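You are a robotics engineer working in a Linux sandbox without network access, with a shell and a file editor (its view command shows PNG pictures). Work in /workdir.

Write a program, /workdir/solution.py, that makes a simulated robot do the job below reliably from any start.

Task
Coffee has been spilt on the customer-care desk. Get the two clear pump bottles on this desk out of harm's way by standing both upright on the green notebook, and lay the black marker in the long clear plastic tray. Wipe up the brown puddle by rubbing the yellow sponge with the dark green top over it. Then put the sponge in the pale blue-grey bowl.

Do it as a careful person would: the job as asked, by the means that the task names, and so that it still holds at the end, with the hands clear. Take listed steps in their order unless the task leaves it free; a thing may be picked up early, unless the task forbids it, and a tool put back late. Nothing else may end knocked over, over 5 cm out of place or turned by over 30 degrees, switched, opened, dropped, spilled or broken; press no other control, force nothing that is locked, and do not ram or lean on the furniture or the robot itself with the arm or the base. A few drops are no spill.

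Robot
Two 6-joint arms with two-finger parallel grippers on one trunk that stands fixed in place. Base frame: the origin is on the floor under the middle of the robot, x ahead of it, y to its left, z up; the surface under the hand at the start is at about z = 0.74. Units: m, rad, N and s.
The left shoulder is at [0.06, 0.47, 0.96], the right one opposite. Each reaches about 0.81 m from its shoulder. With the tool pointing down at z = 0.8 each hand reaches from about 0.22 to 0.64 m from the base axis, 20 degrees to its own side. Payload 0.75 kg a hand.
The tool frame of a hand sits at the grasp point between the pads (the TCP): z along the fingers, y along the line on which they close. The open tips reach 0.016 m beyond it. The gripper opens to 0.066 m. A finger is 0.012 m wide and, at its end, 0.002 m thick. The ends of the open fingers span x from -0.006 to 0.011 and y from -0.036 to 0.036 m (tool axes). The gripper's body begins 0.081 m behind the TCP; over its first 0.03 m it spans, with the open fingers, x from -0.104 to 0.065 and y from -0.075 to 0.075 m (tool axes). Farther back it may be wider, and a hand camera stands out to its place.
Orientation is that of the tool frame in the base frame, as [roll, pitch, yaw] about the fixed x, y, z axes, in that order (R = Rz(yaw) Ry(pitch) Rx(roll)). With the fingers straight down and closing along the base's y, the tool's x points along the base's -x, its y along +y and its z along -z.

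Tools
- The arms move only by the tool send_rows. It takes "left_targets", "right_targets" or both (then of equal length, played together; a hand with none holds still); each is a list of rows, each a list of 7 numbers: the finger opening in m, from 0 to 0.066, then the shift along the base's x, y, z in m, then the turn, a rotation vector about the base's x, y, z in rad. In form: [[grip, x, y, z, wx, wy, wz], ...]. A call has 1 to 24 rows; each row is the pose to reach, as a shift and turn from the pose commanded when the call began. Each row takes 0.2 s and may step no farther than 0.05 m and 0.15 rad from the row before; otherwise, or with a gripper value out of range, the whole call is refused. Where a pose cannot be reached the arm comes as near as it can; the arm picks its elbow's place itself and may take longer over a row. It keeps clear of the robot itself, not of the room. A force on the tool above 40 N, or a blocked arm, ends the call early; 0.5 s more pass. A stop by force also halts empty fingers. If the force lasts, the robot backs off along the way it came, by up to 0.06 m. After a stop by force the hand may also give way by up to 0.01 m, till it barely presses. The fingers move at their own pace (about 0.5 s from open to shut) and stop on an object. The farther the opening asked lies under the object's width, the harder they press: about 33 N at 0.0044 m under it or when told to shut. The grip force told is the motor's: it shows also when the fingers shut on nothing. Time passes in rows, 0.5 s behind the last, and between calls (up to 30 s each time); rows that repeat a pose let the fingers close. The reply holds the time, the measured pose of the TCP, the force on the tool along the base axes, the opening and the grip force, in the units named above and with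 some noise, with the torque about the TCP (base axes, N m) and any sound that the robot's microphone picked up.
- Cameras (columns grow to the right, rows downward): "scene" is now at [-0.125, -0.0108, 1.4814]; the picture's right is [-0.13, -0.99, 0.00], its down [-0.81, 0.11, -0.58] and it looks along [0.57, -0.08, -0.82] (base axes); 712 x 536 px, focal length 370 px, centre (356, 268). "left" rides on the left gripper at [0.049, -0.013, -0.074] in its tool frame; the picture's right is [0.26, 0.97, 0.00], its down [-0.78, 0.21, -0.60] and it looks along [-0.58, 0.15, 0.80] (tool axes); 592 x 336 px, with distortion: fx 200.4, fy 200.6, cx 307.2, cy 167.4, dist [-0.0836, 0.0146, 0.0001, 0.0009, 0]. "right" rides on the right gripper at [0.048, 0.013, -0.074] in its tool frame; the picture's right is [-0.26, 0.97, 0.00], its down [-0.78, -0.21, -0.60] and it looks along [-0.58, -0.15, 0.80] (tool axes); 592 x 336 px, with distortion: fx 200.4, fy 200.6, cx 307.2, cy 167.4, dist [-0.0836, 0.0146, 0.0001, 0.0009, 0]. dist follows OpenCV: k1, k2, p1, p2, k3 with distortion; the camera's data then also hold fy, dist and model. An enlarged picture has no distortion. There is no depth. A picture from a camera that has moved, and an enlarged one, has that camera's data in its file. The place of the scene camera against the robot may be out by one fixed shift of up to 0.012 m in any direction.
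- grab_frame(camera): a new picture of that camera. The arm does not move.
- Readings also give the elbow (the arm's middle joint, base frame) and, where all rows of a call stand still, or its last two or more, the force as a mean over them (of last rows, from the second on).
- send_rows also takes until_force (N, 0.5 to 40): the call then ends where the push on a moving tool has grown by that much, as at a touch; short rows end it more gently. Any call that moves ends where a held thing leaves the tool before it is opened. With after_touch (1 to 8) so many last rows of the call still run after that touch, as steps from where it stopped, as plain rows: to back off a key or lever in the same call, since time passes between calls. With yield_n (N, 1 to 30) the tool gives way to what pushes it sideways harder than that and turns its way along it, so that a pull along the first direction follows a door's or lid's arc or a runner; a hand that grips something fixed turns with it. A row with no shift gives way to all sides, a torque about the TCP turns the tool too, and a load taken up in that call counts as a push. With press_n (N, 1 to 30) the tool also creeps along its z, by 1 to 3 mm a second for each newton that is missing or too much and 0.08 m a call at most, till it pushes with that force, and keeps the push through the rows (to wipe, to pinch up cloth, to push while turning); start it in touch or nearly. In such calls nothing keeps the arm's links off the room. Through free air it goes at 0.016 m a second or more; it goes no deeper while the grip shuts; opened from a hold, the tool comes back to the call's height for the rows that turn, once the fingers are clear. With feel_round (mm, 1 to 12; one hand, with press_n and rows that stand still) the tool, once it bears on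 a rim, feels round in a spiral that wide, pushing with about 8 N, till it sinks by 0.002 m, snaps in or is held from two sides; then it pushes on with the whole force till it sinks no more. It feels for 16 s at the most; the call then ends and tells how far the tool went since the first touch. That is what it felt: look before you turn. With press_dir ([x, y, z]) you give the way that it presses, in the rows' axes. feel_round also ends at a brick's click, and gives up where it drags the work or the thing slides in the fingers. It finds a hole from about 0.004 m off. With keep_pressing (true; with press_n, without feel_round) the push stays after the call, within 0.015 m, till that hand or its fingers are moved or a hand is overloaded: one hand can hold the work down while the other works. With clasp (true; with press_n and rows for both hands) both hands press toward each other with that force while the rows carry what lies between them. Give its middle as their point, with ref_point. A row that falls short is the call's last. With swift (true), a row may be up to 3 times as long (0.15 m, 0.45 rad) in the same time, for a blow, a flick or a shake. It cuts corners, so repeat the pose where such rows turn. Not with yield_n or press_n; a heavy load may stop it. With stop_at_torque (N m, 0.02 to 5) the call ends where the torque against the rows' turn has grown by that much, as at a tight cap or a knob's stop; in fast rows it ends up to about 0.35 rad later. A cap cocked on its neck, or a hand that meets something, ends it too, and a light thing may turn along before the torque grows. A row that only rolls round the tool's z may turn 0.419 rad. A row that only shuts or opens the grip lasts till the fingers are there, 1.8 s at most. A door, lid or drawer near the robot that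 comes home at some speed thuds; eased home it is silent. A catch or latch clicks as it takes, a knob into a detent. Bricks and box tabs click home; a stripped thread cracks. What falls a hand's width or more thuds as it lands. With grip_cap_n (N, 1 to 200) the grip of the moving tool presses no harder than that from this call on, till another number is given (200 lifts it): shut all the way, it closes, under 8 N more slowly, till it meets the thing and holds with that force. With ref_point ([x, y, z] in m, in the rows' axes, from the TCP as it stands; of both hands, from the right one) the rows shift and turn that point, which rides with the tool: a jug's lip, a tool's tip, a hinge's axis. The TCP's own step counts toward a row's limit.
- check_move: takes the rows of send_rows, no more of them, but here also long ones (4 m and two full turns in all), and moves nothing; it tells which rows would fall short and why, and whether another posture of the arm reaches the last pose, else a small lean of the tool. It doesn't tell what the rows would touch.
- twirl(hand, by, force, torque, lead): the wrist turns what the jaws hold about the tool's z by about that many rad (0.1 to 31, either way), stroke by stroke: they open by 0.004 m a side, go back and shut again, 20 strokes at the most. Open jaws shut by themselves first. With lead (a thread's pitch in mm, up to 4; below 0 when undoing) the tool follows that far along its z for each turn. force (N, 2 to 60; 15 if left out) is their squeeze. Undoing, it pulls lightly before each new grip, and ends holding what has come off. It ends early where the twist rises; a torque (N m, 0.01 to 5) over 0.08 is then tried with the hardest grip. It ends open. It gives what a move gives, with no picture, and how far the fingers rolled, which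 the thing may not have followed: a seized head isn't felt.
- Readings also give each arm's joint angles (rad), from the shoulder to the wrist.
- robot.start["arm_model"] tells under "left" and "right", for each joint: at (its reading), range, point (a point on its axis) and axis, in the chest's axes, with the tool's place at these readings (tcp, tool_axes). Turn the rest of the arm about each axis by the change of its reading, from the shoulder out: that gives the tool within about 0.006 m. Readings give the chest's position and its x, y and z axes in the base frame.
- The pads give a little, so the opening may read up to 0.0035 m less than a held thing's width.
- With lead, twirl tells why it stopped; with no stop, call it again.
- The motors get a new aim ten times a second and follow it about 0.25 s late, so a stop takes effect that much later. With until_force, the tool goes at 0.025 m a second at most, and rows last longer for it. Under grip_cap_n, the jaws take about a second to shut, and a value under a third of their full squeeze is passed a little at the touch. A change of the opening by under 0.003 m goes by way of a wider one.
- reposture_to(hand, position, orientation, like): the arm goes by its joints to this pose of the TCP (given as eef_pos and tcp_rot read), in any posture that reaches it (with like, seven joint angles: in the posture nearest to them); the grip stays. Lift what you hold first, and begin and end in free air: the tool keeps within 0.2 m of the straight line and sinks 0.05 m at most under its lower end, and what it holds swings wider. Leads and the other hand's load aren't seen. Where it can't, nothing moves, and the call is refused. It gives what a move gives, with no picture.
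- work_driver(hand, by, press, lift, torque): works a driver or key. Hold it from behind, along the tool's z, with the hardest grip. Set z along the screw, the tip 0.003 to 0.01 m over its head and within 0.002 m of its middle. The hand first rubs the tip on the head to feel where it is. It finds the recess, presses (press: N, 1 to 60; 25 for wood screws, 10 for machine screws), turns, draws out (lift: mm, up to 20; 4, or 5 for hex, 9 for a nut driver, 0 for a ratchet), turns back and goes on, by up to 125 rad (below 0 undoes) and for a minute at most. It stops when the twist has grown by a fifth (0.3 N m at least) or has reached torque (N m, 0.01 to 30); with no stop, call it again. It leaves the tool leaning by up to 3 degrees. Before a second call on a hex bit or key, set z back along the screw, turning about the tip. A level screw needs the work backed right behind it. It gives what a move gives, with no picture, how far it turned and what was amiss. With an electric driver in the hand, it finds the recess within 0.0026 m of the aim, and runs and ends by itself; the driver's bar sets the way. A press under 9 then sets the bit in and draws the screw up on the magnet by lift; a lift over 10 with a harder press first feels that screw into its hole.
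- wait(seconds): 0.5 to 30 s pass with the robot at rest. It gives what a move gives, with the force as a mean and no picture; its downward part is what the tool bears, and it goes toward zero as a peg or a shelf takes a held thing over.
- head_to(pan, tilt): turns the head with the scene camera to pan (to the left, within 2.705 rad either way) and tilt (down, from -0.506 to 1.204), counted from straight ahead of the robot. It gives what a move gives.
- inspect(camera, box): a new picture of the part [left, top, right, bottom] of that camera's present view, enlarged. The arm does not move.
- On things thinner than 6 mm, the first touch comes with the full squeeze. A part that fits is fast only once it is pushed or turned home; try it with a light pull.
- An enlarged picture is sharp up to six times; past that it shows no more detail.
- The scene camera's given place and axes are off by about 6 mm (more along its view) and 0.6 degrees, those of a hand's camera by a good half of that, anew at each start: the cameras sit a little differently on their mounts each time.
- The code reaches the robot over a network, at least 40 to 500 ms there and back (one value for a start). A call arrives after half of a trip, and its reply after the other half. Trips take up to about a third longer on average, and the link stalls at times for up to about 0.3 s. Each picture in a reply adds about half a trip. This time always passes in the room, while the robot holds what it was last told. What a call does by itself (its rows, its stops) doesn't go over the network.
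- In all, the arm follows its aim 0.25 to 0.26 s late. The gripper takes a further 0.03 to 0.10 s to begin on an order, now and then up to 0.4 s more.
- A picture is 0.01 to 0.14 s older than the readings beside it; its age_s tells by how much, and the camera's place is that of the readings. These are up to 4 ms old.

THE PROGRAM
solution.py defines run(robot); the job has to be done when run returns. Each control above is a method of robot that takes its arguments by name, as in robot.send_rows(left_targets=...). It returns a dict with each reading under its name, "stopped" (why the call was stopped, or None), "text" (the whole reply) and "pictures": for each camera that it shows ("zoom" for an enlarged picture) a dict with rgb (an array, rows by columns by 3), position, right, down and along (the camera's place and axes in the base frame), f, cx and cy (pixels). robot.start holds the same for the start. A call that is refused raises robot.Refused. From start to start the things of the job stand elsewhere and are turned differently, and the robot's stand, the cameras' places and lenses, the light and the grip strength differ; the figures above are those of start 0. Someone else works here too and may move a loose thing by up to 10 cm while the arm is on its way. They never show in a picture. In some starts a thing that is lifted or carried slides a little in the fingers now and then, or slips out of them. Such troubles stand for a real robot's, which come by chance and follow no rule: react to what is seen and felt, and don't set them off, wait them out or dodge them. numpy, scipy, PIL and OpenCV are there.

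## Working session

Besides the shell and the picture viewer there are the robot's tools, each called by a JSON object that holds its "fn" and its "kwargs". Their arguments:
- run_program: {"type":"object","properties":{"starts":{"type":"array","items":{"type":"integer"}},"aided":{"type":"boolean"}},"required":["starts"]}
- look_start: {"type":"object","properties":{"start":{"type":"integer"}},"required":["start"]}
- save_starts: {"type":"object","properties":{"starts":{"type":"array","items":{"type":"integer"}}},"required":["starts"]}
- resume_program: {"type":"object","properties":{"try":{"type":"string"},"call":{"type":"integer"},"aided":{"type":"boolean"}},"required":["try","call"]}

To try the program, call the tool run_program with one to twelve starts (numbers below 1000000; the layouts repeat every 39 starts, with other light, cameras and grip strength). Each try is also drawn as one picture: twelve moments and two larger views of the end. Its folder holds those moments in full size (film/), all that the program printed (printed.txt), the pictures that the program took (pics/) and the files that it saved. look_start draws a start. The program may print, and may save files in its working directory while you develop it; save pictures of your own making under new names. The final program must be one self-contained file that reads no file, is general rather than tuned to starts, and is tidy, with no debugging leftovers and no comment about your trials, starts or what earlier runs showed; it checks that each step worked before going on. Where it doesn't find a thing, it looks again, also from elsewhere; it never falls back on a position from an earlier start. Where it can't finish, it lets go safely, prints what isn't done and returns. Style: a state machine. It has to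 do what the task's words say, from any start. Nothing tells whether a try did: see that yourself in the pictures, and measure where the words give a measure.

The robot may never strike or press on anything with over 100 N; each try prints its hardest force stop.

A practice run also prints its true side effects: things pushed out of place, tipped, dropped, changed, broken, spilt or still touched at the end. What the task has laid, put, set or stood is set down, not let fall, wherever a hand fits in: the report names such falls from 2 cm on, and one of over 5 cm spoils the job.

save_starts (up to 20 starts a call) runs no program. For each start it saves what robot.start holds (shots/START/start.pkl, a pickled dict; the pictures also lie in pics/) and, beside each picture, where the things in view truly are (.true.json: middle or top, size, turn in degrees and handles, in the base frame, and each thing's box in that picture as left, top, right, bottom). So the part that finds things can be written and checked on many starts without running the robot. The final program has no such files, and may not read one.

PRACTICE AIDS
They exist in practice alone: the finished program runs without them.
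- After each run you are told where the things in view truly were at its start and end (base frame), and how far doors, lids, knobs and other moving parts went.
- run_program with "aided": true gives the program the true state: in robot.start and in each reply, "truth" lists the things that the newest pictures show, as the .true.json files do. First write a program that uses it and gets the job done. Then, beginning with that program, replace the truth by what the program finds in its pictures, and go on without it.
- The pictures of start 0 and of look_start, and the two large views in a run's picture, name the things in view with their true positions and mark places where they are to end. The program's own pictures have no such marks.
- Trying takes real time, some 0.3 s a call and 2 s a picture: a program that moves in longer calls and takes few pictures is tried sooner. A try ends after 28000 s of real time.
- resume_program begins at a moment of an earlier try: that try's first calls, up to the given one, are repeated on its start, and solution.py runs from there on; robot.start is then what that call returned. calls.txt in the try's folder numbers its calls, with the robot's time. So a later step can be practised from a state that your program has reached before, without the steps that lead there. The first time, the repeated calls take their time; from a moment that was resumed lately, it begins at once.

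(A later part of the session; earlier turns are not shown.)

```bash
cd /workdir/dev && cat src/f_job.py
```

```text
# ---------------------------------------------------------------- the job

BOTTLES, MARKING, WIPING, STOWING = GOALS = (
    "standing both bottles on the notebook", "laying the marker in the tray",
    "wiping up the puddle", "putting the sponge in the bowl")
TRIES = {BOTTLES: 8, MARKING: 6, WIPING: 6, STOWING: 5}
MOST_WIPES = 5
SPONGE_GRIP = 0.046


class Job:
    """The state machine: each state does one step and returns the next state."""

    def __init__(self, robot):
        self.robot = robot
        self.arms = [Arm(robot, "left"), Arm(robot, "right")]
        self.eyes = Eyes(robot)
        self.goal, self.tries = BOTTLES, Counter()
        self.held = EMPTY
        self.grasp = self.collar = self.puddle = self.stains = None
        self.sag = 0.0
        self.wipes = 0

    def run(self):
        state = self.begin
        while state:
            try:
                state = state()
            except (Setback, self.robot.Refused) as trouble:
                print(f"Setback in {state.__name__}: {trouble}")
                self.tries["setbacks"] += 1
                if self.tries["setbacks"] > 16:
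                    state = self.give_up
                else:
                    state = self.recover

    # ------------------------------------------------------------ helpers

    def obstacles(self, *but):
        return np.vstack([PLATE] + [posts(thing, seen) for thing in THINGS
                                    if not any(thing is other for other in but)
                                    for seen in self.eyes.known[thing.name]])

    def travel(self, pose, *but):
        arm, obstacles = self.arm, self.obstacles(*but)
        if clearance(arm, [pose], obstacles, arm.gap, self.held) < -0.004:
            raise Setback("there is no room for the hand")
        arm.go(*route(arm, pose, obstacles, self.held), step=0.02 if len(self.held) else 0.035)

    def park(self):
        for arm in self.arms:
            if np.linalg.norm(arm.place - arm.rest.place) > 0.03:
                self.arm, arm.grip = arm, OPEN
                self.travel(arm.rest)

    def view_from_hands(self):
        """Views of the desk from above, for what the head cannot see."""
        tiles = []
        for arm in self.arms:
            self.arm = arm
            self.travel(Pose(arm.rest.place * [1.2, 0.45, 1], np.radians(50)))
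            tiles.append((self.eyes.hand_view(arm), arm.place * [1.2, 0.6, 1]))
            self.park()
        return tiles

    def home_in(self, thing, place, reach):
        seen = self.eyes.peer(self.arm, thing, place, reach)
        if seen is None:
            raise Setback(f"the hand does not see the {thing.name} where it was")
        return seen

    def check_grip(self, thing, narrowest, widest):
        if not narrowest < self.arm.gap < widest or self.arm.squeeze < 0.6:
            raise Setback(f"the fingers do not hold the {thing.name}")

    def let_go(self, opening, back):
        """Open the fingers and draw them back along their length."""
        arm = self.arm
        self.held, arm.load = EMPTY, 0.0
        arm.go(arm.pose, learn=False)
        arm.jaws(opening)
        arm.go(within_reach(arm, shifted(arm.pose, -back * arm.axes[:, 2])), step=0.012)

    # ------------------------------------------------------------ deciding

    def begin(self):
        for arm in self.arms:
            self.eyes.hand_view(arm)
            arm.anchor()
            arm.go(within_reach(arm, arm.pose._replace(place=at(arm.place, 1.08))), arm.rest)
        return self.survey

    def survey(self):
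        """Find everything with the hands clear, if need be from several places."""
        self.park()
        missing, tiles = THINGS, []
        for pan in (0.0, 0.35, -0.35):
            tiles += self.eyes.look(pan)
            missing = [thing for thing in missing if not self.eyes.find(thing, tiles)]
            if self.puddle is None:
                patches = [puddle_in(view, tile, 0.3) for view, tile in tiles]
                self.puddle = max((wet - self.eyes.shift for wet in patches if wet is not None),
                                  key=len, default=None)
            if not missing and self.puddle is not None:
                return self.decide
        tiles += self.view_from_hands()
        missing = [thing.name for thing in missing if not self.eyes.find(thing, tiles, 0.6)]
        if missing or self.puddle is None:
            self.tries["setbacks"] += 4
            raise Setback(f"not to be seen: {', '.join(missing) or 'puddle'}")
        return self.decide

    def decide(self):
        """Take up the first goal that is not met."""
        if self.bottles()[0]:
            self.goal, state = BOTTLES, self.fetch_bottle
        elif not self.marker_in_tray():
            self.goal, state = MARKING, self.fetch_marker
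        elif self.needs_wiping():
            self.goal, state = WIPING, self.fetch_sponge
        elif apart(self.eyes[SPONGE].place, self.eyes[BOWL].place) > 0.03:
            self.goal, state = STOWING, self.fetch_sponge
        else:
            return self.finish
        self.tries[self.goal] += 1
        return state if self.tries[self.goal] <= TRIES[self.goal] else self.give_up

    @property
    def wet(self):
        return self.puddle + self.eyes.shift

    def bottles(self, skip=0):
        """The collars of the bottles that wait on the desk and of those on the notebook."""
        waiting, standing = [], []
        for seen in self.eyes.known[PUMP.name][skip:]:
            ray = seen.place - self.eyes.whole.eye
            raised = seen.place + ray * NOTEBOOK.height / ray[2]
            if inset(self.eyes[NOTEBOOK], raised) > 0.025:
                standing.append(raised)
            else:
                waiting.append(seen.place)
        return waiting, standing

    def marker_in_tray(self):
        marker, tray = self.eyes[MARKER], self.eyes[TRAY]
        along, across, _ = abs((marker.place - tray.place) @ tray.axes)
        return along < 0.06 and across < 0.022 and abs(wrap(marker.heading - tray.heading, np.pi)) < 0.35

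    def needs_wiping(self):
        if self.wipes:
            self.stains = self.eyes.stains(self.wet) - self.eyes.shift
        return self.wipes == 0 or (len(self.stains) > 12 and self.wipes < MOST_WIPES)

    def recover(self):
        """Set down whatever is held, right where it is, and draw the hand back."""
        arm = self.arm
        arm.setbacks.append(arm.pose)
        if len(self.held) and arm.gap > 0.006 and arm.squeeze > 0.6:
            arm.lower(arm.pose, self.grasp.place[2] - 0.012, give=0.012)
            if self.held is HELD_SPONGE:
                return self.shed_sponge
        self.let_go(max(arm.grip, min(arm.gap + 0.035, OPEN)), 0.07 if arm.place[2] < 1 else 0)
        return self.survey

    def give_up(self):
        if len(self.held):
            with suppress(Setback, self.robot.Refused):
                self.recover()
        print("Not done:", "; ".join(GOALS[GOALS.index(self.goal):]))

    def finish(self):
        print(f"Not done: {WIPING}" if len(self.stains) > 12 else "The job is done.")

    # ------------------------------------------------------------ the bottles

    def plan_haul(self, waiting, standing, grip=None):
        return plan_bottles(self.arms, waiting, standing, self.eyes[NOTEBOOK], self.obstacles(PUMP, NOTEBOOK),
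                            [self.wet.mean(0), self.eyes[SPONGE].place], grip)

    def fetch_bottle(self):
        """Close in on a bottle's collar, guided by the hand's camera, and grip it."""
        haul = self.plan_haul(*self.bottles())
        arm = self.arm = haul.arm
        self.eyes.known[PUMP.name].sort(key=lambda seen: apart(seen.place, haul.source))

        def before(collar, back):
            outward = level(bearing(collar - arm.shoulder))
            return Pose(collar + UP * 0.004 - outward * (back + 0.001), haul.pitch)

        self.travel(within_reach(arm, shifted(before(haul.source, 0.085), UP * 0.085)))
        if self.eyes.moved(PUMP, 0) or self.eyes.moved(PUMP, 1):
            raise Setback("a bottle has been moved")
        arm.go(shifted(before(haul.source, 0.075), UP * 0.02))
        arm.go(before(haul.source, 0.06), step=0.012)
        collar = self.home_in(PUMP, haul.source, (0.036, 0.036, 0.021)).place
        for back in (0.025, 0, 0, 0):
            arm.settle(before(collar, back), 0.004 if back else 0.002)
            collar = self.home_in(PUMP, collar, (0.015, 0.015, 0.009)).place
            if np.linalg.norm(arm.place - before(collar, 0).place) < 0.003:
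                break
        self.eyes.agree(PUMP, collar)
        self.grasp, self.collar, self.sag = arm.pose, collar - arm.place, 0.0
        arm.jaws(0.0)
        self.check_grip(PUMP, 0.025, 0.037)
        self.held, arm.load = HELD_BOTTLE, 3.0
        return self.carry_bottle

    def watch_bottle(self):
        """See how far the bottle has sunk in the fingers."""
        arm = self.arm
        self.check_grip(PUMP, 0.007, 0.04)
        seen = self.eyes.peer(arm, PUMP, arm.place + self.collar - UP * self.sag, (0.009, 0.009, 0.045))
        if seen:
            self.sag = max((arm.place + self.collar - seen.place)[2], 0.0)
        elif arm.gap < 0.025:
            self.sag = max(self.sag, 0.035)

    def bear_bottle(self, place, lift=0.029):
        """Take the bottle to a place, its foot kept just higher than the notebook or at another lift."""
        arm = self.arm
        for _ in range(4):
            sag, height = self.sag, self.grasp.place[2] + lift + self.sag
            way = [self.grasp._replace(place=at(corner, height)) for corner in (arm.place, place)]
            with suppress(Slip):
                arm.go(*way, step=0.01, learn=lift > NOTEBOOK.height)
            self.watch_bottle()
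            if self.sag < sag + 0.005 and apart(arm.place, place) < 0.01:
                break

    def carry_bottle(self):
        """Carry the bottle in short legs, as it may slide, till it hangs over the notebook.

        Far out, the shoulder is too weak to raise it, so there it is first skimmed inward.
        """
        arm = self.arm
        outward, excess = level(arm.heading(self.grasp)), apart(arm.place, arm.shoulder) - LIFT
        for inward in np.arange(0.02, excess + 0.02, 0.02):
            self.bear_bottle(self.grasp.place - outward * inward, 0.009)
        self.bear_bottle(arm.place)
        self.eyes.moved(PUMP, 1)
        self.eyes.moved(NOTEBOOK)
        for _ in range(3):
            waiting, standing = self.bottles(skip=1)
            spot = self.plan_haul([arm.place] + waiting, standing, (arm, self.grasp.pitch)).spot
            start, end = (self.grasp._replace(place=at(place, arm.place[2])) for place in (arm.place, spot))
            _, way = carry_way(arm, start, end, with_bottles(self.obstacles(PUMP, NOTEBOOK), waiting + standing))
            for pose in lined(way, 0.045):
                self.bear_bottle(pose.place)
            if not self.eyes.moved(NOTEBOOK):
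                break
        return self.stand_bottle

    def stand_bottle(self):
        arm = self.arm
        standing = self.grasp.place[2] + NOTEBOOK.height + self.sag
        arm.lower(self.grasp._replace(place=at(arm.place, standing + 0.012)), standing - 0.02, give=0.003)
        self.eyes[PUMP] = self.eyes[PUMP]._replace(place=arm.place + self.collar)
        self.let_go(OPEN, 0.08)
        return self.survey

    # ------------------------------------------------------------ the marker

    def over_tray(self):
        tray = self.eyes[TRAY]
        return Stage([at(tray.place, 0.825)], both_ways(tray), self.obstacles(MARKER, TRAY), 0.02,
                     rolls=np.radians([0, 12, -12, 20, -20, 28, -28]))

    def fetch_marker(self):
        """Grip the marker by its middle, with the fingertips just off the desk."""
        marker = self.eyes[MARKER]
        pick = Stage([at(marker.place, z) for z in (0.76, 0.83)], both_ways(marker), self.obstacles(MARKER), 0.04)
        _, arm, pose = plan_grasp(self.arms, [pick, self.over_tray()])
        self.arm, arm.grip, heading = arm, 0.04, arm.heading(pose)
        self.travel(arm.facing(at(marker.place, 0.85) - 0.02 * level(heading), pose.pitch, heading))
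        seen = self.home_in(MARKER, marker.place, (0.04, 0.04, 0))
        for height in (0.815, 0.79):
            heading += wrap(seen.heading - heading, np.pi)
            arm.settle(arm.facing(at(seen.place, height), pose.pitch, heading), 0.004)
            seen = self.home_in(MARKER, seen.place, (0.015, 0.015, 0))
        self.eyes.agree(MARKER, at(seen.place, marker.place[2]))
        arm.lower(arm.facing(seen.place + UP * 0.02, pose.pitch, heading), 0.735, give=0.003)
        self.grasp = arm.pose
        arm.jaws(0.0)
        self.check_grip(MARKER, 0.011, 0.025)
        self.held = HELD_MARKER
        return self.lay_marker

    def bring(self, thing, vessel, stage):
        """Take a held thing over a vessel, following the vessel if it is moved."""
        self.eyes.moved(vessel)
        for _ in range(3):
            _, pose = best_facing(self.arm, self.grasp.pitch, stage())
            self.travel(pose, thing)
            if not self.eyes.moved(vessel):
                break
        return pose

    def lay_marker(self):
        """Lower the marker as deep into the tray as the fingers can still open."""
        arm, desk = self.arm, self.grasp.place[2]
        arm.go(shifted(arm.pose, UP * 0.02), step=0.01)
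        pose = self.bring(MARKER, TRAY, self.over_tray)
        self.check_grip(MARKER, 0.011, 0.025)
        arm.settle(pose._replace(place=at(pose.place, desk + 0.055)))
        arm.lower(pose._replace(place=at(pose.place, desk + 0.038)), desk + 0.016 + 0.015 * abs(pose.roll))
        opening = arm.gap + 0.0055
        for _ in range(4):
            arm.jaws(opening)
            if arm.gap > opening - 0.0025 or arm.squeeze < 2:
                break
            arm.go(shifted(arm.pose, UP * 0.004), learn=False)
        self.eyes[MARKER] = self.eyes[TRAY]
        self.let_go(opening, 0.07)
        return self.survey

    # ------------------------------------------------------------ the sponge

    def over_puddle(self):
        places = [at(self.wet.mean(0) + 0.025 * level(way), 0.766) for way in ANY_WAY[::4]]
        return Stage(places, ANY_WAY, self.obstacles(SPONGE, NOTEBOOK), SPONGE_GRIP, HELD_SPONGE)

    def over_bowl(self):
        places = [at(self.eyes[BOWL].place, z) for z in (0.845, 0.772)]
        return Stage(places, ANY_WAY, self.obstacles(SPONGE, BOWL), OPEN)

    def fetch_sponge(self):
        """Work the open fingers over the sponge, which only just fits between them, and grip it."""
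        sponge = self.eyes[SPONGE]
        pick = Stage([at(sponge.place, z) for z in (0.768, 0.83)], both_ways(sponge),
                     self.obstacles(SPONGE, NOTEBOOK), OPEN)
        _, arm, pose = plan_grasp(self.arms, [pick, self.over_bowl()] + [self.over_puddle()] * (self.goal == WIPING))
        self.arm, heading = arm, arm.heading(pose)
        self.travel(arm.facing(at(sponge.place, 0.86) - 0.01 * level(heading), pose.pitch, heading))
        seen = self.home_in(SPONGE, sponge.place, (0.04, 0.04, 0))
        for height in (0.045, 0.03):
            heading += wrap(seen.heading - heading, np.pi)
            arm.settle(arm.facing(seen.place + UP * height, pose.pitch, heading), 0.004)
            seen = self.home_in(SPONGE, seen.place, (0.016, 0.016, 0))
        self.eyes.agree(SPONGE, at(seen.place, sponge.place[2]))
        top = arm.facing(seen.place, pose.pitch, heading + wrap(seen.heading - heading, np.pi))
        way = min((straddle(arm, top, side) for side in (1, -1)),
                  key=lambda way: strain(arm, way, pick.obstacles, OPEN))
        arm.settle(way[0])
        arm.go(*way[1:], step=0.005, learn=False)
        self.grasp = arm.pose
        self.held = HELD_SPONGE
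        arm.jaws(SPONGE_GRIP)
        self.check_grip(SPONGE, 0.03, 0.064)
        arm.go(shifted(arm.pose, UP * 0.025), step=0.01)
        return self.wipe if self.goal == WIPING else self.stow_sponge

    def wipe(self):
        """Press the sponge on the desk and rub it to and fro over all that is wet."""
        arm, desk = self.arm, self.grasp.place[2]
        wet = self.stains + self.eyes.shift if self.wipes else self.wet
        _, pose = best_facing(arm, self.grasp.pitch, self.over_puddle())
        middle = arm.facing(at(self.wet.mean(0), desk), pose.pitch, arm.heading(pose))
        strokes = plan_strokes(arm, middle, wet, self.obstacles(SPONGE))
        self.travel(shifted(strokes[0], UP * 0.025), SPONGE)
        arm.lower(shifted(strokes[0], UP * 0.012), desk - 0.018, give=0.003)
        press = UP * (arm.place[2] - 0.005 - desk)
        arm.go(*[shifted(pose, press) for pose in strokes], step=0.01, learn=False)
        arm.go(shifted(arm.pose, UP * 0.025), step=0.01, learn=False)
        self.wipes += 1
        return self.stow_sponge

    def stow_sponge(self):
        """Take the sponge over the bowl and, if the desk is clean, set it down inside."""
        desk = self.grasp.place[2]
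        pose = self.bring(SPONGE, BOWL, self.over_bowl)
        if self.needs_wiping():
            return self.wipe
        self.arm.lower(pose._replace(place=at(pose.place, desk + 0.02)), desk - 0.012, give=0.003)
        self.eyes[SPONGE] = self.eyes[BOWL]
        return self.shed_sponge

    def shed_sponge(self):
        """Rock the open fingers off the sponge, and again if it clings to one of them."""
        arm, low = self.arm, self.arm.pose
        self.held = EMPTY
        arm.jaws(OPEN)
        rocking = [shifted(low, UP * 0.005 * k)._replace(roll=0.15 * (-1) ** k) for k in range(5)]
        for _ in range(8):
            arm.go(low, *rocking, shifted(low, UP * 0.042), step=0.012)
            seen = self.eyes.peer(arm, SPONGE, low.place + UP * 0.01, (0.024, 0.024, 0.016), TUMBLING)
            if seen and seen.place[2] + 0.032 * abs(seen.axes[2, 1]) < arm.place[2] - TIP - 0.009:
                break
        arm.go(within_reach(arm, shifted(low, UP * 0.08)), step=0.012)
        return self.survey


def run(robot):
    Job(robot).run()
```

```bash
cd /workdir/dev && cat src/c_see.py src/d_eyes.py
```

```text
# ---------------------------------------------------------------- pictures

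class View:
    """A picture with its camera."""

    def __init__(self, picture, shift=0.0):
        self.rgb = cv2.GaussianBlur(np.asarray(picture["rgb"], np.float32), (0, 0), 0.6)
        self.eye = np.array(picture["position"]) + shift
        self.axes = np.array([picture["right"], picture["down"], picture["along"]]).T
        self.focal = np.array([picture["f"], picture.get("fy", picture["f"])])
        self.centre = np.array([picture["cx"], picture["cy"]]) - 0.5
        self.bend = picture.get("dist")
        self.bright = np.percentile(self.rgb[..., 1], 85)
        self.pale = self.rgb.min(2) > 0.5 * self.bright

    def pixels(self, points):
        """Columns and rows at which these points show."""
        local = self.axes.T @ np.reshape(points, (-1, 3)).T - (self.eye @ self.axes)[:, None]
        flat = local[:2] / np.maximum(local[2], 1e-3)
        if self.bend is not None:
            square = np.minimum((flat * flat).sum(0), 5.0)
            flat *= 1 + self.bend[0] * square + self.bend[1] * square * square
        return (flat * self.focal[:, None] + self.centre[:, None]).reshape(2, *np.shape(points)[:-1])

    def sample(self, image, points):
        """The image's values where these points show; NaN outside it."""
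        return map_coordinates(image, self.pixels(points)[::-1], order=1, cval=np.nan)

    def grain(self, place):
        """The size of a pixel at this place."""
        return np.linalg.norm(place - self.eye) / self.focal[0]

    def ratio(self, a, b):
        """How much stronger one colour channel is than another, compared with the pale desk."""
        ratio = np.log((self.rgb[..., a] + 15) / (self.rgb[..., b] + 15))
        return ratio - (np.median(ratio[self.pale]) if self.pale.any() else 0)


def ramp(value, low, high):
    return np.clip((value - low) / (high - low), 0, 1)


def green(view):
    return ramp(view.ratio(1, 0), 0.03, 0.16) * ramp(view.ratio(1, 0) + view.ratio(1, 2), 0.08, 0.26)


def brown(view):
    return ramp(view.ratio(0, 1), 0.08, 0.28) * ramp(view.ratio(1, 2), 0.0, 0.2)


def black(view):
    """Black things, with their lettering and glints filled in."""
    shade = view.rgb.max(2) / view.bright - 2 * np.clip(view.ratio(2, 0), 0, 0.1)
    mask = ramp(shade, 0.58, 0.3) * ramp(abs(view.ratio(0, 1)), 0.35, 0.2)
    return cv2.morphologyEx(mask, cv2.MORPH_CLOSE, cv2.getStructuringElement(cv2.MORPH_ELLIPSE, (11, 11)))


def dark(view):
    return -np.log(view.rgb.max(2) + 30)


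def pale_blue(view):
    return ramp(view.ratio(2, 0), 0.0, 0.2) * ramp(view.rgb.min(2) / view.bright, 0.25, 0.45)


def white(view):
    return (np.minimum(view.ratio(2, 0), 0.2) * 4
            + np.log((view.rgb.min(2) + 30) / (view.bright + 30)) * 3 + 1)


def light(view):
    return np.log(view.rgb[..., 2] + 30) * 10


def plain(view, image, points, steps):
    """How far the image falls off across each point by its step."""
    return np.nan_to_num(view.sample(image, points - steps) - view.sample(image, points + steps))


def shaded(view, image, points, steps):
    """The same for a thing that may be in shadow: any edge counts that runs along its outline."""
    fall = plain(view, image, points, steps)
    along = plain(view, image, points, np.cross(steps, unit(points - view.eye)))
    return np.maximum(fall, -0.3 * fall) - abs(along)


def wire(view, image, points, steps):
    """The same for a thin line, from which the image falls off to both sides."""
    beside = np.maximum(view.sample(image, points - steps), view.sample(image, points + steps))
    return np.nan_to_num(view.sample(image, points) - beside)


# ---------------------------------------------------------------- the things

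def drum(radius, low, high):
    ring = np.array([level(a) for a in np.linspace(0, 2 * np.pi, 32, endpoint=False)]) * radius
    return np.vstack([ring + UP * low, ring + UP * high])


def rod(radius, start, end):
    return drum(radius, start, end)[:, ::-1]


def slab(length, width, low, high, corner=0.0):
    return np.vstack([drum(corner, low, high)[::2] + [x * (length / 2 - corner), y * (width / 2 - corner), 0]
                      for x in (-1, 1) for y in (-1, 1)])


# parts: convex pieces about an origin that lies `height` over the desk, x along
# the thing; tint: what sets it off; period: the turn after which it looks the
# same; stride: the step of a search; least: the lowest score of a true match;
# edge: how its outline shows.
Thing = namedtuple("Thing", "name parts height tint period stride least edge", defaults=[plain])
PUMP = Thing("bottle", [drum(0.016, -0.01, 0.01), drum(0.0058, 0.0, 0.035), drum(0.0073, 0.0305, 0.046),
                        drum(0.012, 0.0435, 0.0485)], 0.17, white, 0, 0.003, 0.48, shaded)
NOTEBOOK = Thing("notebook", [slab(0.21, 0.149, -0.011, 0)], 0.012, green, np.pi, 0.012, 0.22)
SPONGE = Thing("sponge", [slab(0.094, 0.0645, -0.006, 0, 0.009)], 0.032, green, np.pi, 0.008, 0.42)
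MARKER = Thing("marker", [rod(0.0087, -0.059, 0.03), rod(0.0102, 0.018, 0.059)], 0.009, black,
               2 * np.pi, 0.005, 0.45)
TRAY = Thing("tray", [slab(0.213, 0.056, 0, 0)], 0.048, light, np.pi, 0.005, 0.6, wire)
BOWL = Thing("bowl", [drum(0.079, 0, 0)], 0.056, pale_blue, 0, 0.01, 0.25)
THINGS = PUMP, NOTEBOOK, MARKER, TRAY, SPONGE, BOWL
FINGER = np.vstack([slab(0.0096, 0.0017, TIP, TIP) + [0.003, 0.034, 0],
                    slab(0.0218, 0.0144, -0.015, -0.015) + [0.0036, 0.0404, 0]])
OPEN_FINGERS = Thing("fingers", [FINGER, FINGER * [1, -1, 1]], 0, dark, 0, 0.005, 0.4)


class Sighting(namedtuple("Sighting", "place axes score")):
    @property
    def heading(self):
        return bearing(self.axes[:, 0])


def outline(parts, eye, count):
    """Points on the outline of convex parts seen from the eye, and the ways out of it."""
    ahead = unit(np.vstack(parts).mean(0) - eye)
    side = unit(np.cross(ahead, [0.6, 0.5, 0.62]))

    def flat(points):
        rays = points - eye
        return np.float32(rays @ np.c_[side, np.cross(ahead, side)] / (rays @ ahead)[:, None] * 1000)

    hulls = [part[cv2.convexHull(flat(part), returnPoints=False)[:, 0]] for part in parts]
    spacing = cv2.arcLength(cv2.convexHull(flat(np.vstack(hulls))), True) / count
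    points, outward = [], []
    for hull in hulls:
        ring = np.vstack([hull, hull[:1]])
        run = np.r_[0, np.cumsum(np.linalg.norm(np.diff(flat(ring), axis=0), axis=1))]
        marks = np.arange(spacing / 2, run[-1], spacing)
        edge = np.searchsorted(run, marks) - 1
        along = np.diff(ring, axis=0)[edge]
        spots = ring[edge] + along * ((marks - run[edge]) / np.diff(run)[edge])[:, None]
        others = [flat(other) for other in hulls if other is not hull]
        free = [all(cv2.pointPolygonTest(other, spot.tolist(), False) < 0 for other in others)
                for spot in flat(spots)]
        points.append(spots[free])
        outward.append(unit(np.cross(along, spots - eye))[free])
    return np.vstack(points), np.vstack(outward)


def scan(view, image, thing, centre, reach):
    """The likeliest poses of a thing on a grid about the centre."""
    stride = thing.stride
    grid = np.meshgrid(*[np.arange(-(r // stride), r // stride + 1) * stride for r in reach])
    places = centre + np.stack(grid, -1).reshape(-1, 3)
    crest = cv2.dilate(image, np.ones((2 * int(0.6 * stride / view.grain(centre) + 0.5) + 1,) * 2))
    if thing.tint in (white, black) and reach[0] > 0.1:
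        places = places[view.sample(crest, places) > 0.3]
    if thing.period:
        eye = UP * 10
        turns = np.arange(0, thing.period, 1.3 * stride / abs(np.vstack(thing.parts)).max())
        headings = np.tile(turns[:, None], len(places))
    else:
        eye = np.array([-apart(view.eye, centre), 0, view.eye[2] - centre[2]])
        headings = bearing((places - view.eye).T)[None]
    points, outward = outline(thing.parts, eye, 28 if thing.period else 48)
    scores = []
    for row in headings:
        axes = Rotation.from_rotvec(np.outer(row[:1] if thing.period else row, -UP)).as_matrix()
        fall = thing.edge(view, crest if thing.edge is wire else image, places[:, None] + points @ axes,
                          outward @ axes * stride * (2 if thing.edge is wire else 0.9))
        scores.append(np.tanh(2 * fall).mean(1))
    scores, guesses = np.array(scores), []
    while len(guesses) < 8 and scores.size and scores.max() > 0.1:
        row, best = np.unravel_index(scores.argmax(), scores.shape)
        guesses.append(Sighting(places[best], turn(UP * headings[row, best]), scores[row, best]))
        alike = abs(wrap(headings - headings[row, best])) < 0.5
        scores[alike & (np.linalg.norm(places - places[best], axis=1) < 6 * stride)] = 0
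    return guesses


def refine(view, image, thing, guess, give):
    """Pull an outline onto the picture's edges; give: how freely it shifts and turns."""
    place, axes = guess.place, guess.axes
    grain, moved = view.grain(place), np.zeros(6)
    margin = max(1.5 * grain, 0.003) if thing.edge is wire else max(1.2 * grain, 0.001)
    for share in (1.5, 1.2, 0.8, 0.5, 0.3, 0.3):
        span = max(share * thing.stride, 2 * grain)
        points, outward = (a @ axes.T for a in outline(thing.parts, (view.eye - place) @ axes, 120))
        offsets = np.linspace(-span, span, 25)
        fall = thing.edge(view, image, place + points[:, None] + outward[:, None] * offsets[:, None],
                          outward[:, None] * margin)
        fall = fall * (1 - 0.4 * (offsets / span) ** 2)
        edges, clear = offsets[fall.argmax(1)], ramp(fall.max(1), 0.05, 0.5)
        slopes = np.c_[outward, np.cross(points, outward)] * give
        change = np.zeros(6)
        for _ in range(5):
            weight = clear / (1 + ((edges - slopes @ change) / (0.3 * span)) ** 2) / span ** 2
            change = np.linalg.solve(slopes.T * weight @ slopes + np.eye(6),
                                     slopes.T * weight @ edges - moved)
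        moved += change
        place, axes = place + (change * give)[:3], turn((change * give)[3:]) @ axes
    return Sighting(place, axes, np.tanh(2 * fall[:, abs(offsets) <= margin].max(1)).mean())


def vetted(view, image, thing, fit):
    """A match, scored down as far as its outline is not filled out or stands out from nothing."""
    if thing.edge is wire:
        return fit
    points, outward = (a @ fit.axes.T for a in outline(thing.parts, (view.eye - fit.place) @ fit.axes, 120))
    inner, outer = (view.sample(image, fit.place + points + outward * thing.stride * k) for k in (-1.2, 1.5))
    filled = (inner > np.fmax(outer + 0.1, 0.25)).sum() / max(np.isfinite(inner).sum(), 1)
    return fit._replace(score=fit.score * filled)


FLAT = np.array([0.05, 0.05, 0, 0, 0, 0.5])
LOOSE = np.array([0.05, 0.05, 0.01, 0.04, 0.04, 0.5])
TUMBLING = np.array([0.05, 0.05, 0.05, 0.5, 0.5, 0.5])


def distinct(fits):
    """One match for each place, the best first."""
    found = []
    for fit in sorted(fits, key=lambda fit: -fit.score):
        if all(apart(fit.place, other.place) > 0.045 for other in found):
            found.append(fit)
    return found


def search(view, thing, centre, reach):
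    """All separate matches of a thing on the desk, within reach of the centre."""
    image = thing.tint(view)
    guesses = scan(view, image, thing, at(centre, DESK + thing.height), (reach, reach, 0))
    return distinct(vetted(view, image, thing, refine(view, image, thing, guess, FLAT)) for guess in guesses)


def resight(view, thing, before, reach, others):
    """Where a thing is now: where it was, unless it shows clearly better within reach."""
    image = thing.tint(view)
    stays = vetted(view, image, thing, refine(view, image, thing, before, FLAT / 100)).score
    for seen in search(view, thing, before.place, reach):
        taken = any(apart(seen.place, other.place) < 0.045 for other in others if other is not before)
        if seen.score > max(stays + 0.12, 0.6 * thing.least) and not taken:
            half_turns = round(wrap(seen.heading - before.heading) / np.pi)
            return seen._replace(axes=turn(UP * np.pi * half_turns * (thing.period == np.pi)) @ seen.axes)
    return before._replace(score=stays)


def close_up(view, thing, centre, reach, give):
    """The best match of a thing near the camera, at any height and tilt, or None."""
    image = thing.tint(view)
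    guesses = scan(view, image, thing, centre, reach) + [Sighting(centre, np.eye(3), 0)] * (not thing.period)
    fits = [refine(view, image, thing, guess, give) for guess in guesses]
    return max((fit for fit in fits if fit.score > 0.4), key=lambda fit: fit.score, default=None)


# ---------------------------------------------------------------- the cameras

def desk_grid(centre, reach, step):
    """Points on the desk, in a square about the centre."""
    offsets = np.arange(-reach, reach, step)
    return at(centre, DESK) + np.stack(np.meshgrid(offsets, offsets, [0.0]), -1)[:, :, 0]


def puddle_in(view, centre, reach):
    """The desk points under the largest brown patch that has bare desk round it."""
    step = 0.002
    grid = desk_grid(centre, reach, step)
    wet = np.uint8(view.sample(brown(view), grid) > 0.5)
    bare = view.sample(view.rgb.min(2), grid) > 0.45 * view.bright
    count, labels = cv2.connectedComponents(cv2.morphologyEx(wet, cv2.MORPH_CLOSE, np.ones((3, 3))))
    areas = np.bincount(labels.ravel()) * step ** 2
    for label in sorted(range(1, count), key=lambda label: -areas[label]):
        if 0.0012 < areas[label] < 0.015:
            patch = np.uint8(labels == label)
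            ring = cv2.dilate(patch, np.ones((11, 11))) > cv2.dilate(patch, np.ones((5, 5)))
            if bare[ring].mean() > 0.65 and cv2.erode(patch, np.ones((11, 11))).any():
                return grid[patch > 0]
    return None


class Eyes:
    """The cameras. What the head sees is shifted to agree with what a hand saw last."""

    TILES = np.array([[0.48, -0.22, 0.83], [0.48, 0.27, 0.83]])

    def __init__(self, robot):
        self.robot = robot
        self.shift = np.zeros(3)
        self.known = {thing.name: [] for thing in THINGS}
        self.mounts = {}
        self.pan = self.whole = None

    def __getitem__(self, thing):
        return self.known[thing.name][0]

    def __setitem__(self, thing, seen):
        self.known[thing.name][0] = seen

    def zoom(self, place, focal=1100):
        size = np.array(self.whole.rgb.shape[1::-1])
        half = size / 2 * self.whole.focal / focal
        middle = np.clip(self.whole.pixels(place), half, size - half)
        box = np.round(np.r_[middle - half, middle + half]).astype(int).tolist()
        return View(self.robot.inspect(camera="scene", box=box)["pictures"]["zoom"], self.shift)

    def look(self, pan):
        """Turn the head and take two enlarged views that cover the desk."""
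        if pan != self.pan:
            self.robot.head_to(pan=pan, tilt=0.83)
            self.pan, self.whole = pan, View(self.robot.grab_frame(camera="scene")["pictures"]["scene"])
        return [(self.zoom(tile, 780), tile) for tile in self.TILES @ turn(UP * pan).T]

    def find(self, thing, tiles, least=0.0):
        """Search these views for a thing, first where it was; tell whether it is found."""
        count, known = 2 if thing is PUMP else 1, self.known[thing.name]
        found = distinct(resight(view, thing, seen, 0.02, known) for seen in known for view, _ in tiles)
        found = [seen for seen in found if seen.score > 0.15 * thing.least or self.covered(thing, seen)]
        if sum(seen.score > 0.75 for seen in found) < count:
            least = max(least, thing.least, *(seen.score + 0.12 for seen in found[count - 1:]))
            found += [fit for view, tile in tiles for fit in search(view, thing, tile, 0.32) if fit.score > least]
        self.known[thing.name] = distinct(found)[:count]
        return len(self.known[thing.name]) == count

    def covered(self, thing, seen):
        return thing is NOTEBOOK and any(inset(seen, bottle.place) > 0 for bottle in self.known[PUMP.name])

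    def moved(self, thing, which=0, reach=0.125):
        """Look at a thing again; tell whether it is now elsewhere."""
        known = self.known[thing.name]
        before = known[which]
        known[which] = resight(self.zoom(before.place), thing, before, reach, known)
        return known[which].place is not before.place

    def stains(self, wet):
        """The desk points, at and round a puddle's place, that are still browner than the desk."""
        view, grid = self.zoom(wet.mean(0)), desk_grid(wet.mean(0), 0.1, 0.002)
        tint, warm = (view.sample(cv2.GaussianBlur(view.ratio(0, k), (0, 0), 1.5), grid) for k in (2, 1))
        stained = (KDTree(wet).query(grid)[0] < 0.025) & (tint > 0.15) & (warm > 0.25 * tint)
        return grid[cv2.morphologyEx(np.uint8(stained), cv2.MORPH_OPEN, np.ones((2, 2))) > 0]

    def hand_view(self, arm):
        """A hand camera's view, its mount corrected by where the open fingers show."""
        view = View(self.robot.grab_frame(camera=arm.side)["pictures"][arm.side])
        score, mount = self.mounts.get(arm.side, (OPEN_FINGERS.least, np.zeros(3)))
        if arm.gap > OPEN - 0.001 and arm.pose.pitch > 1:
            fit = refine(view, dark(view), OPEN_FINGERS, Sighting(arm.place, arm.axes, 0),
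                         np.array([0.005, 0.005, 0.005, 0, 0, 0]))
            if fit.score > score:
                mount = (arm.place - fit.place) @ arm.axes
                self.mounts[arm.side] = fit.score, mount
        view.eye = view.eye + arm.axes @ mount
        return view

    def peer(self, arm, thing, place, reach, give=LOOSE):
        return close_up(self.hand_view(arm), thing, place, reach, give)

    def agree(self, thing, by_hand):
        """Shift the head's view of everything so that it sees this thing where the hand does."""
        def miss(seen):
            ray = seen.place - (self.whole.eye + self.shift)
            return by_hand - seen.place - ray * (by_hand[2] - seen.place[2]) / ray[2]

        change = miss(self[thing])
        if np.linalg.norm(change) > 0.012 and self.moved(thing, reach=0.05):
            change = miss(self[thing])
        if np.linalg.norm(self.shift + change) < 0.035:
            self.shift = self.shift + change
            for known in self.known.values():
                known[:] = [seen._replace(place=seen.place + change) for seen in known]
```

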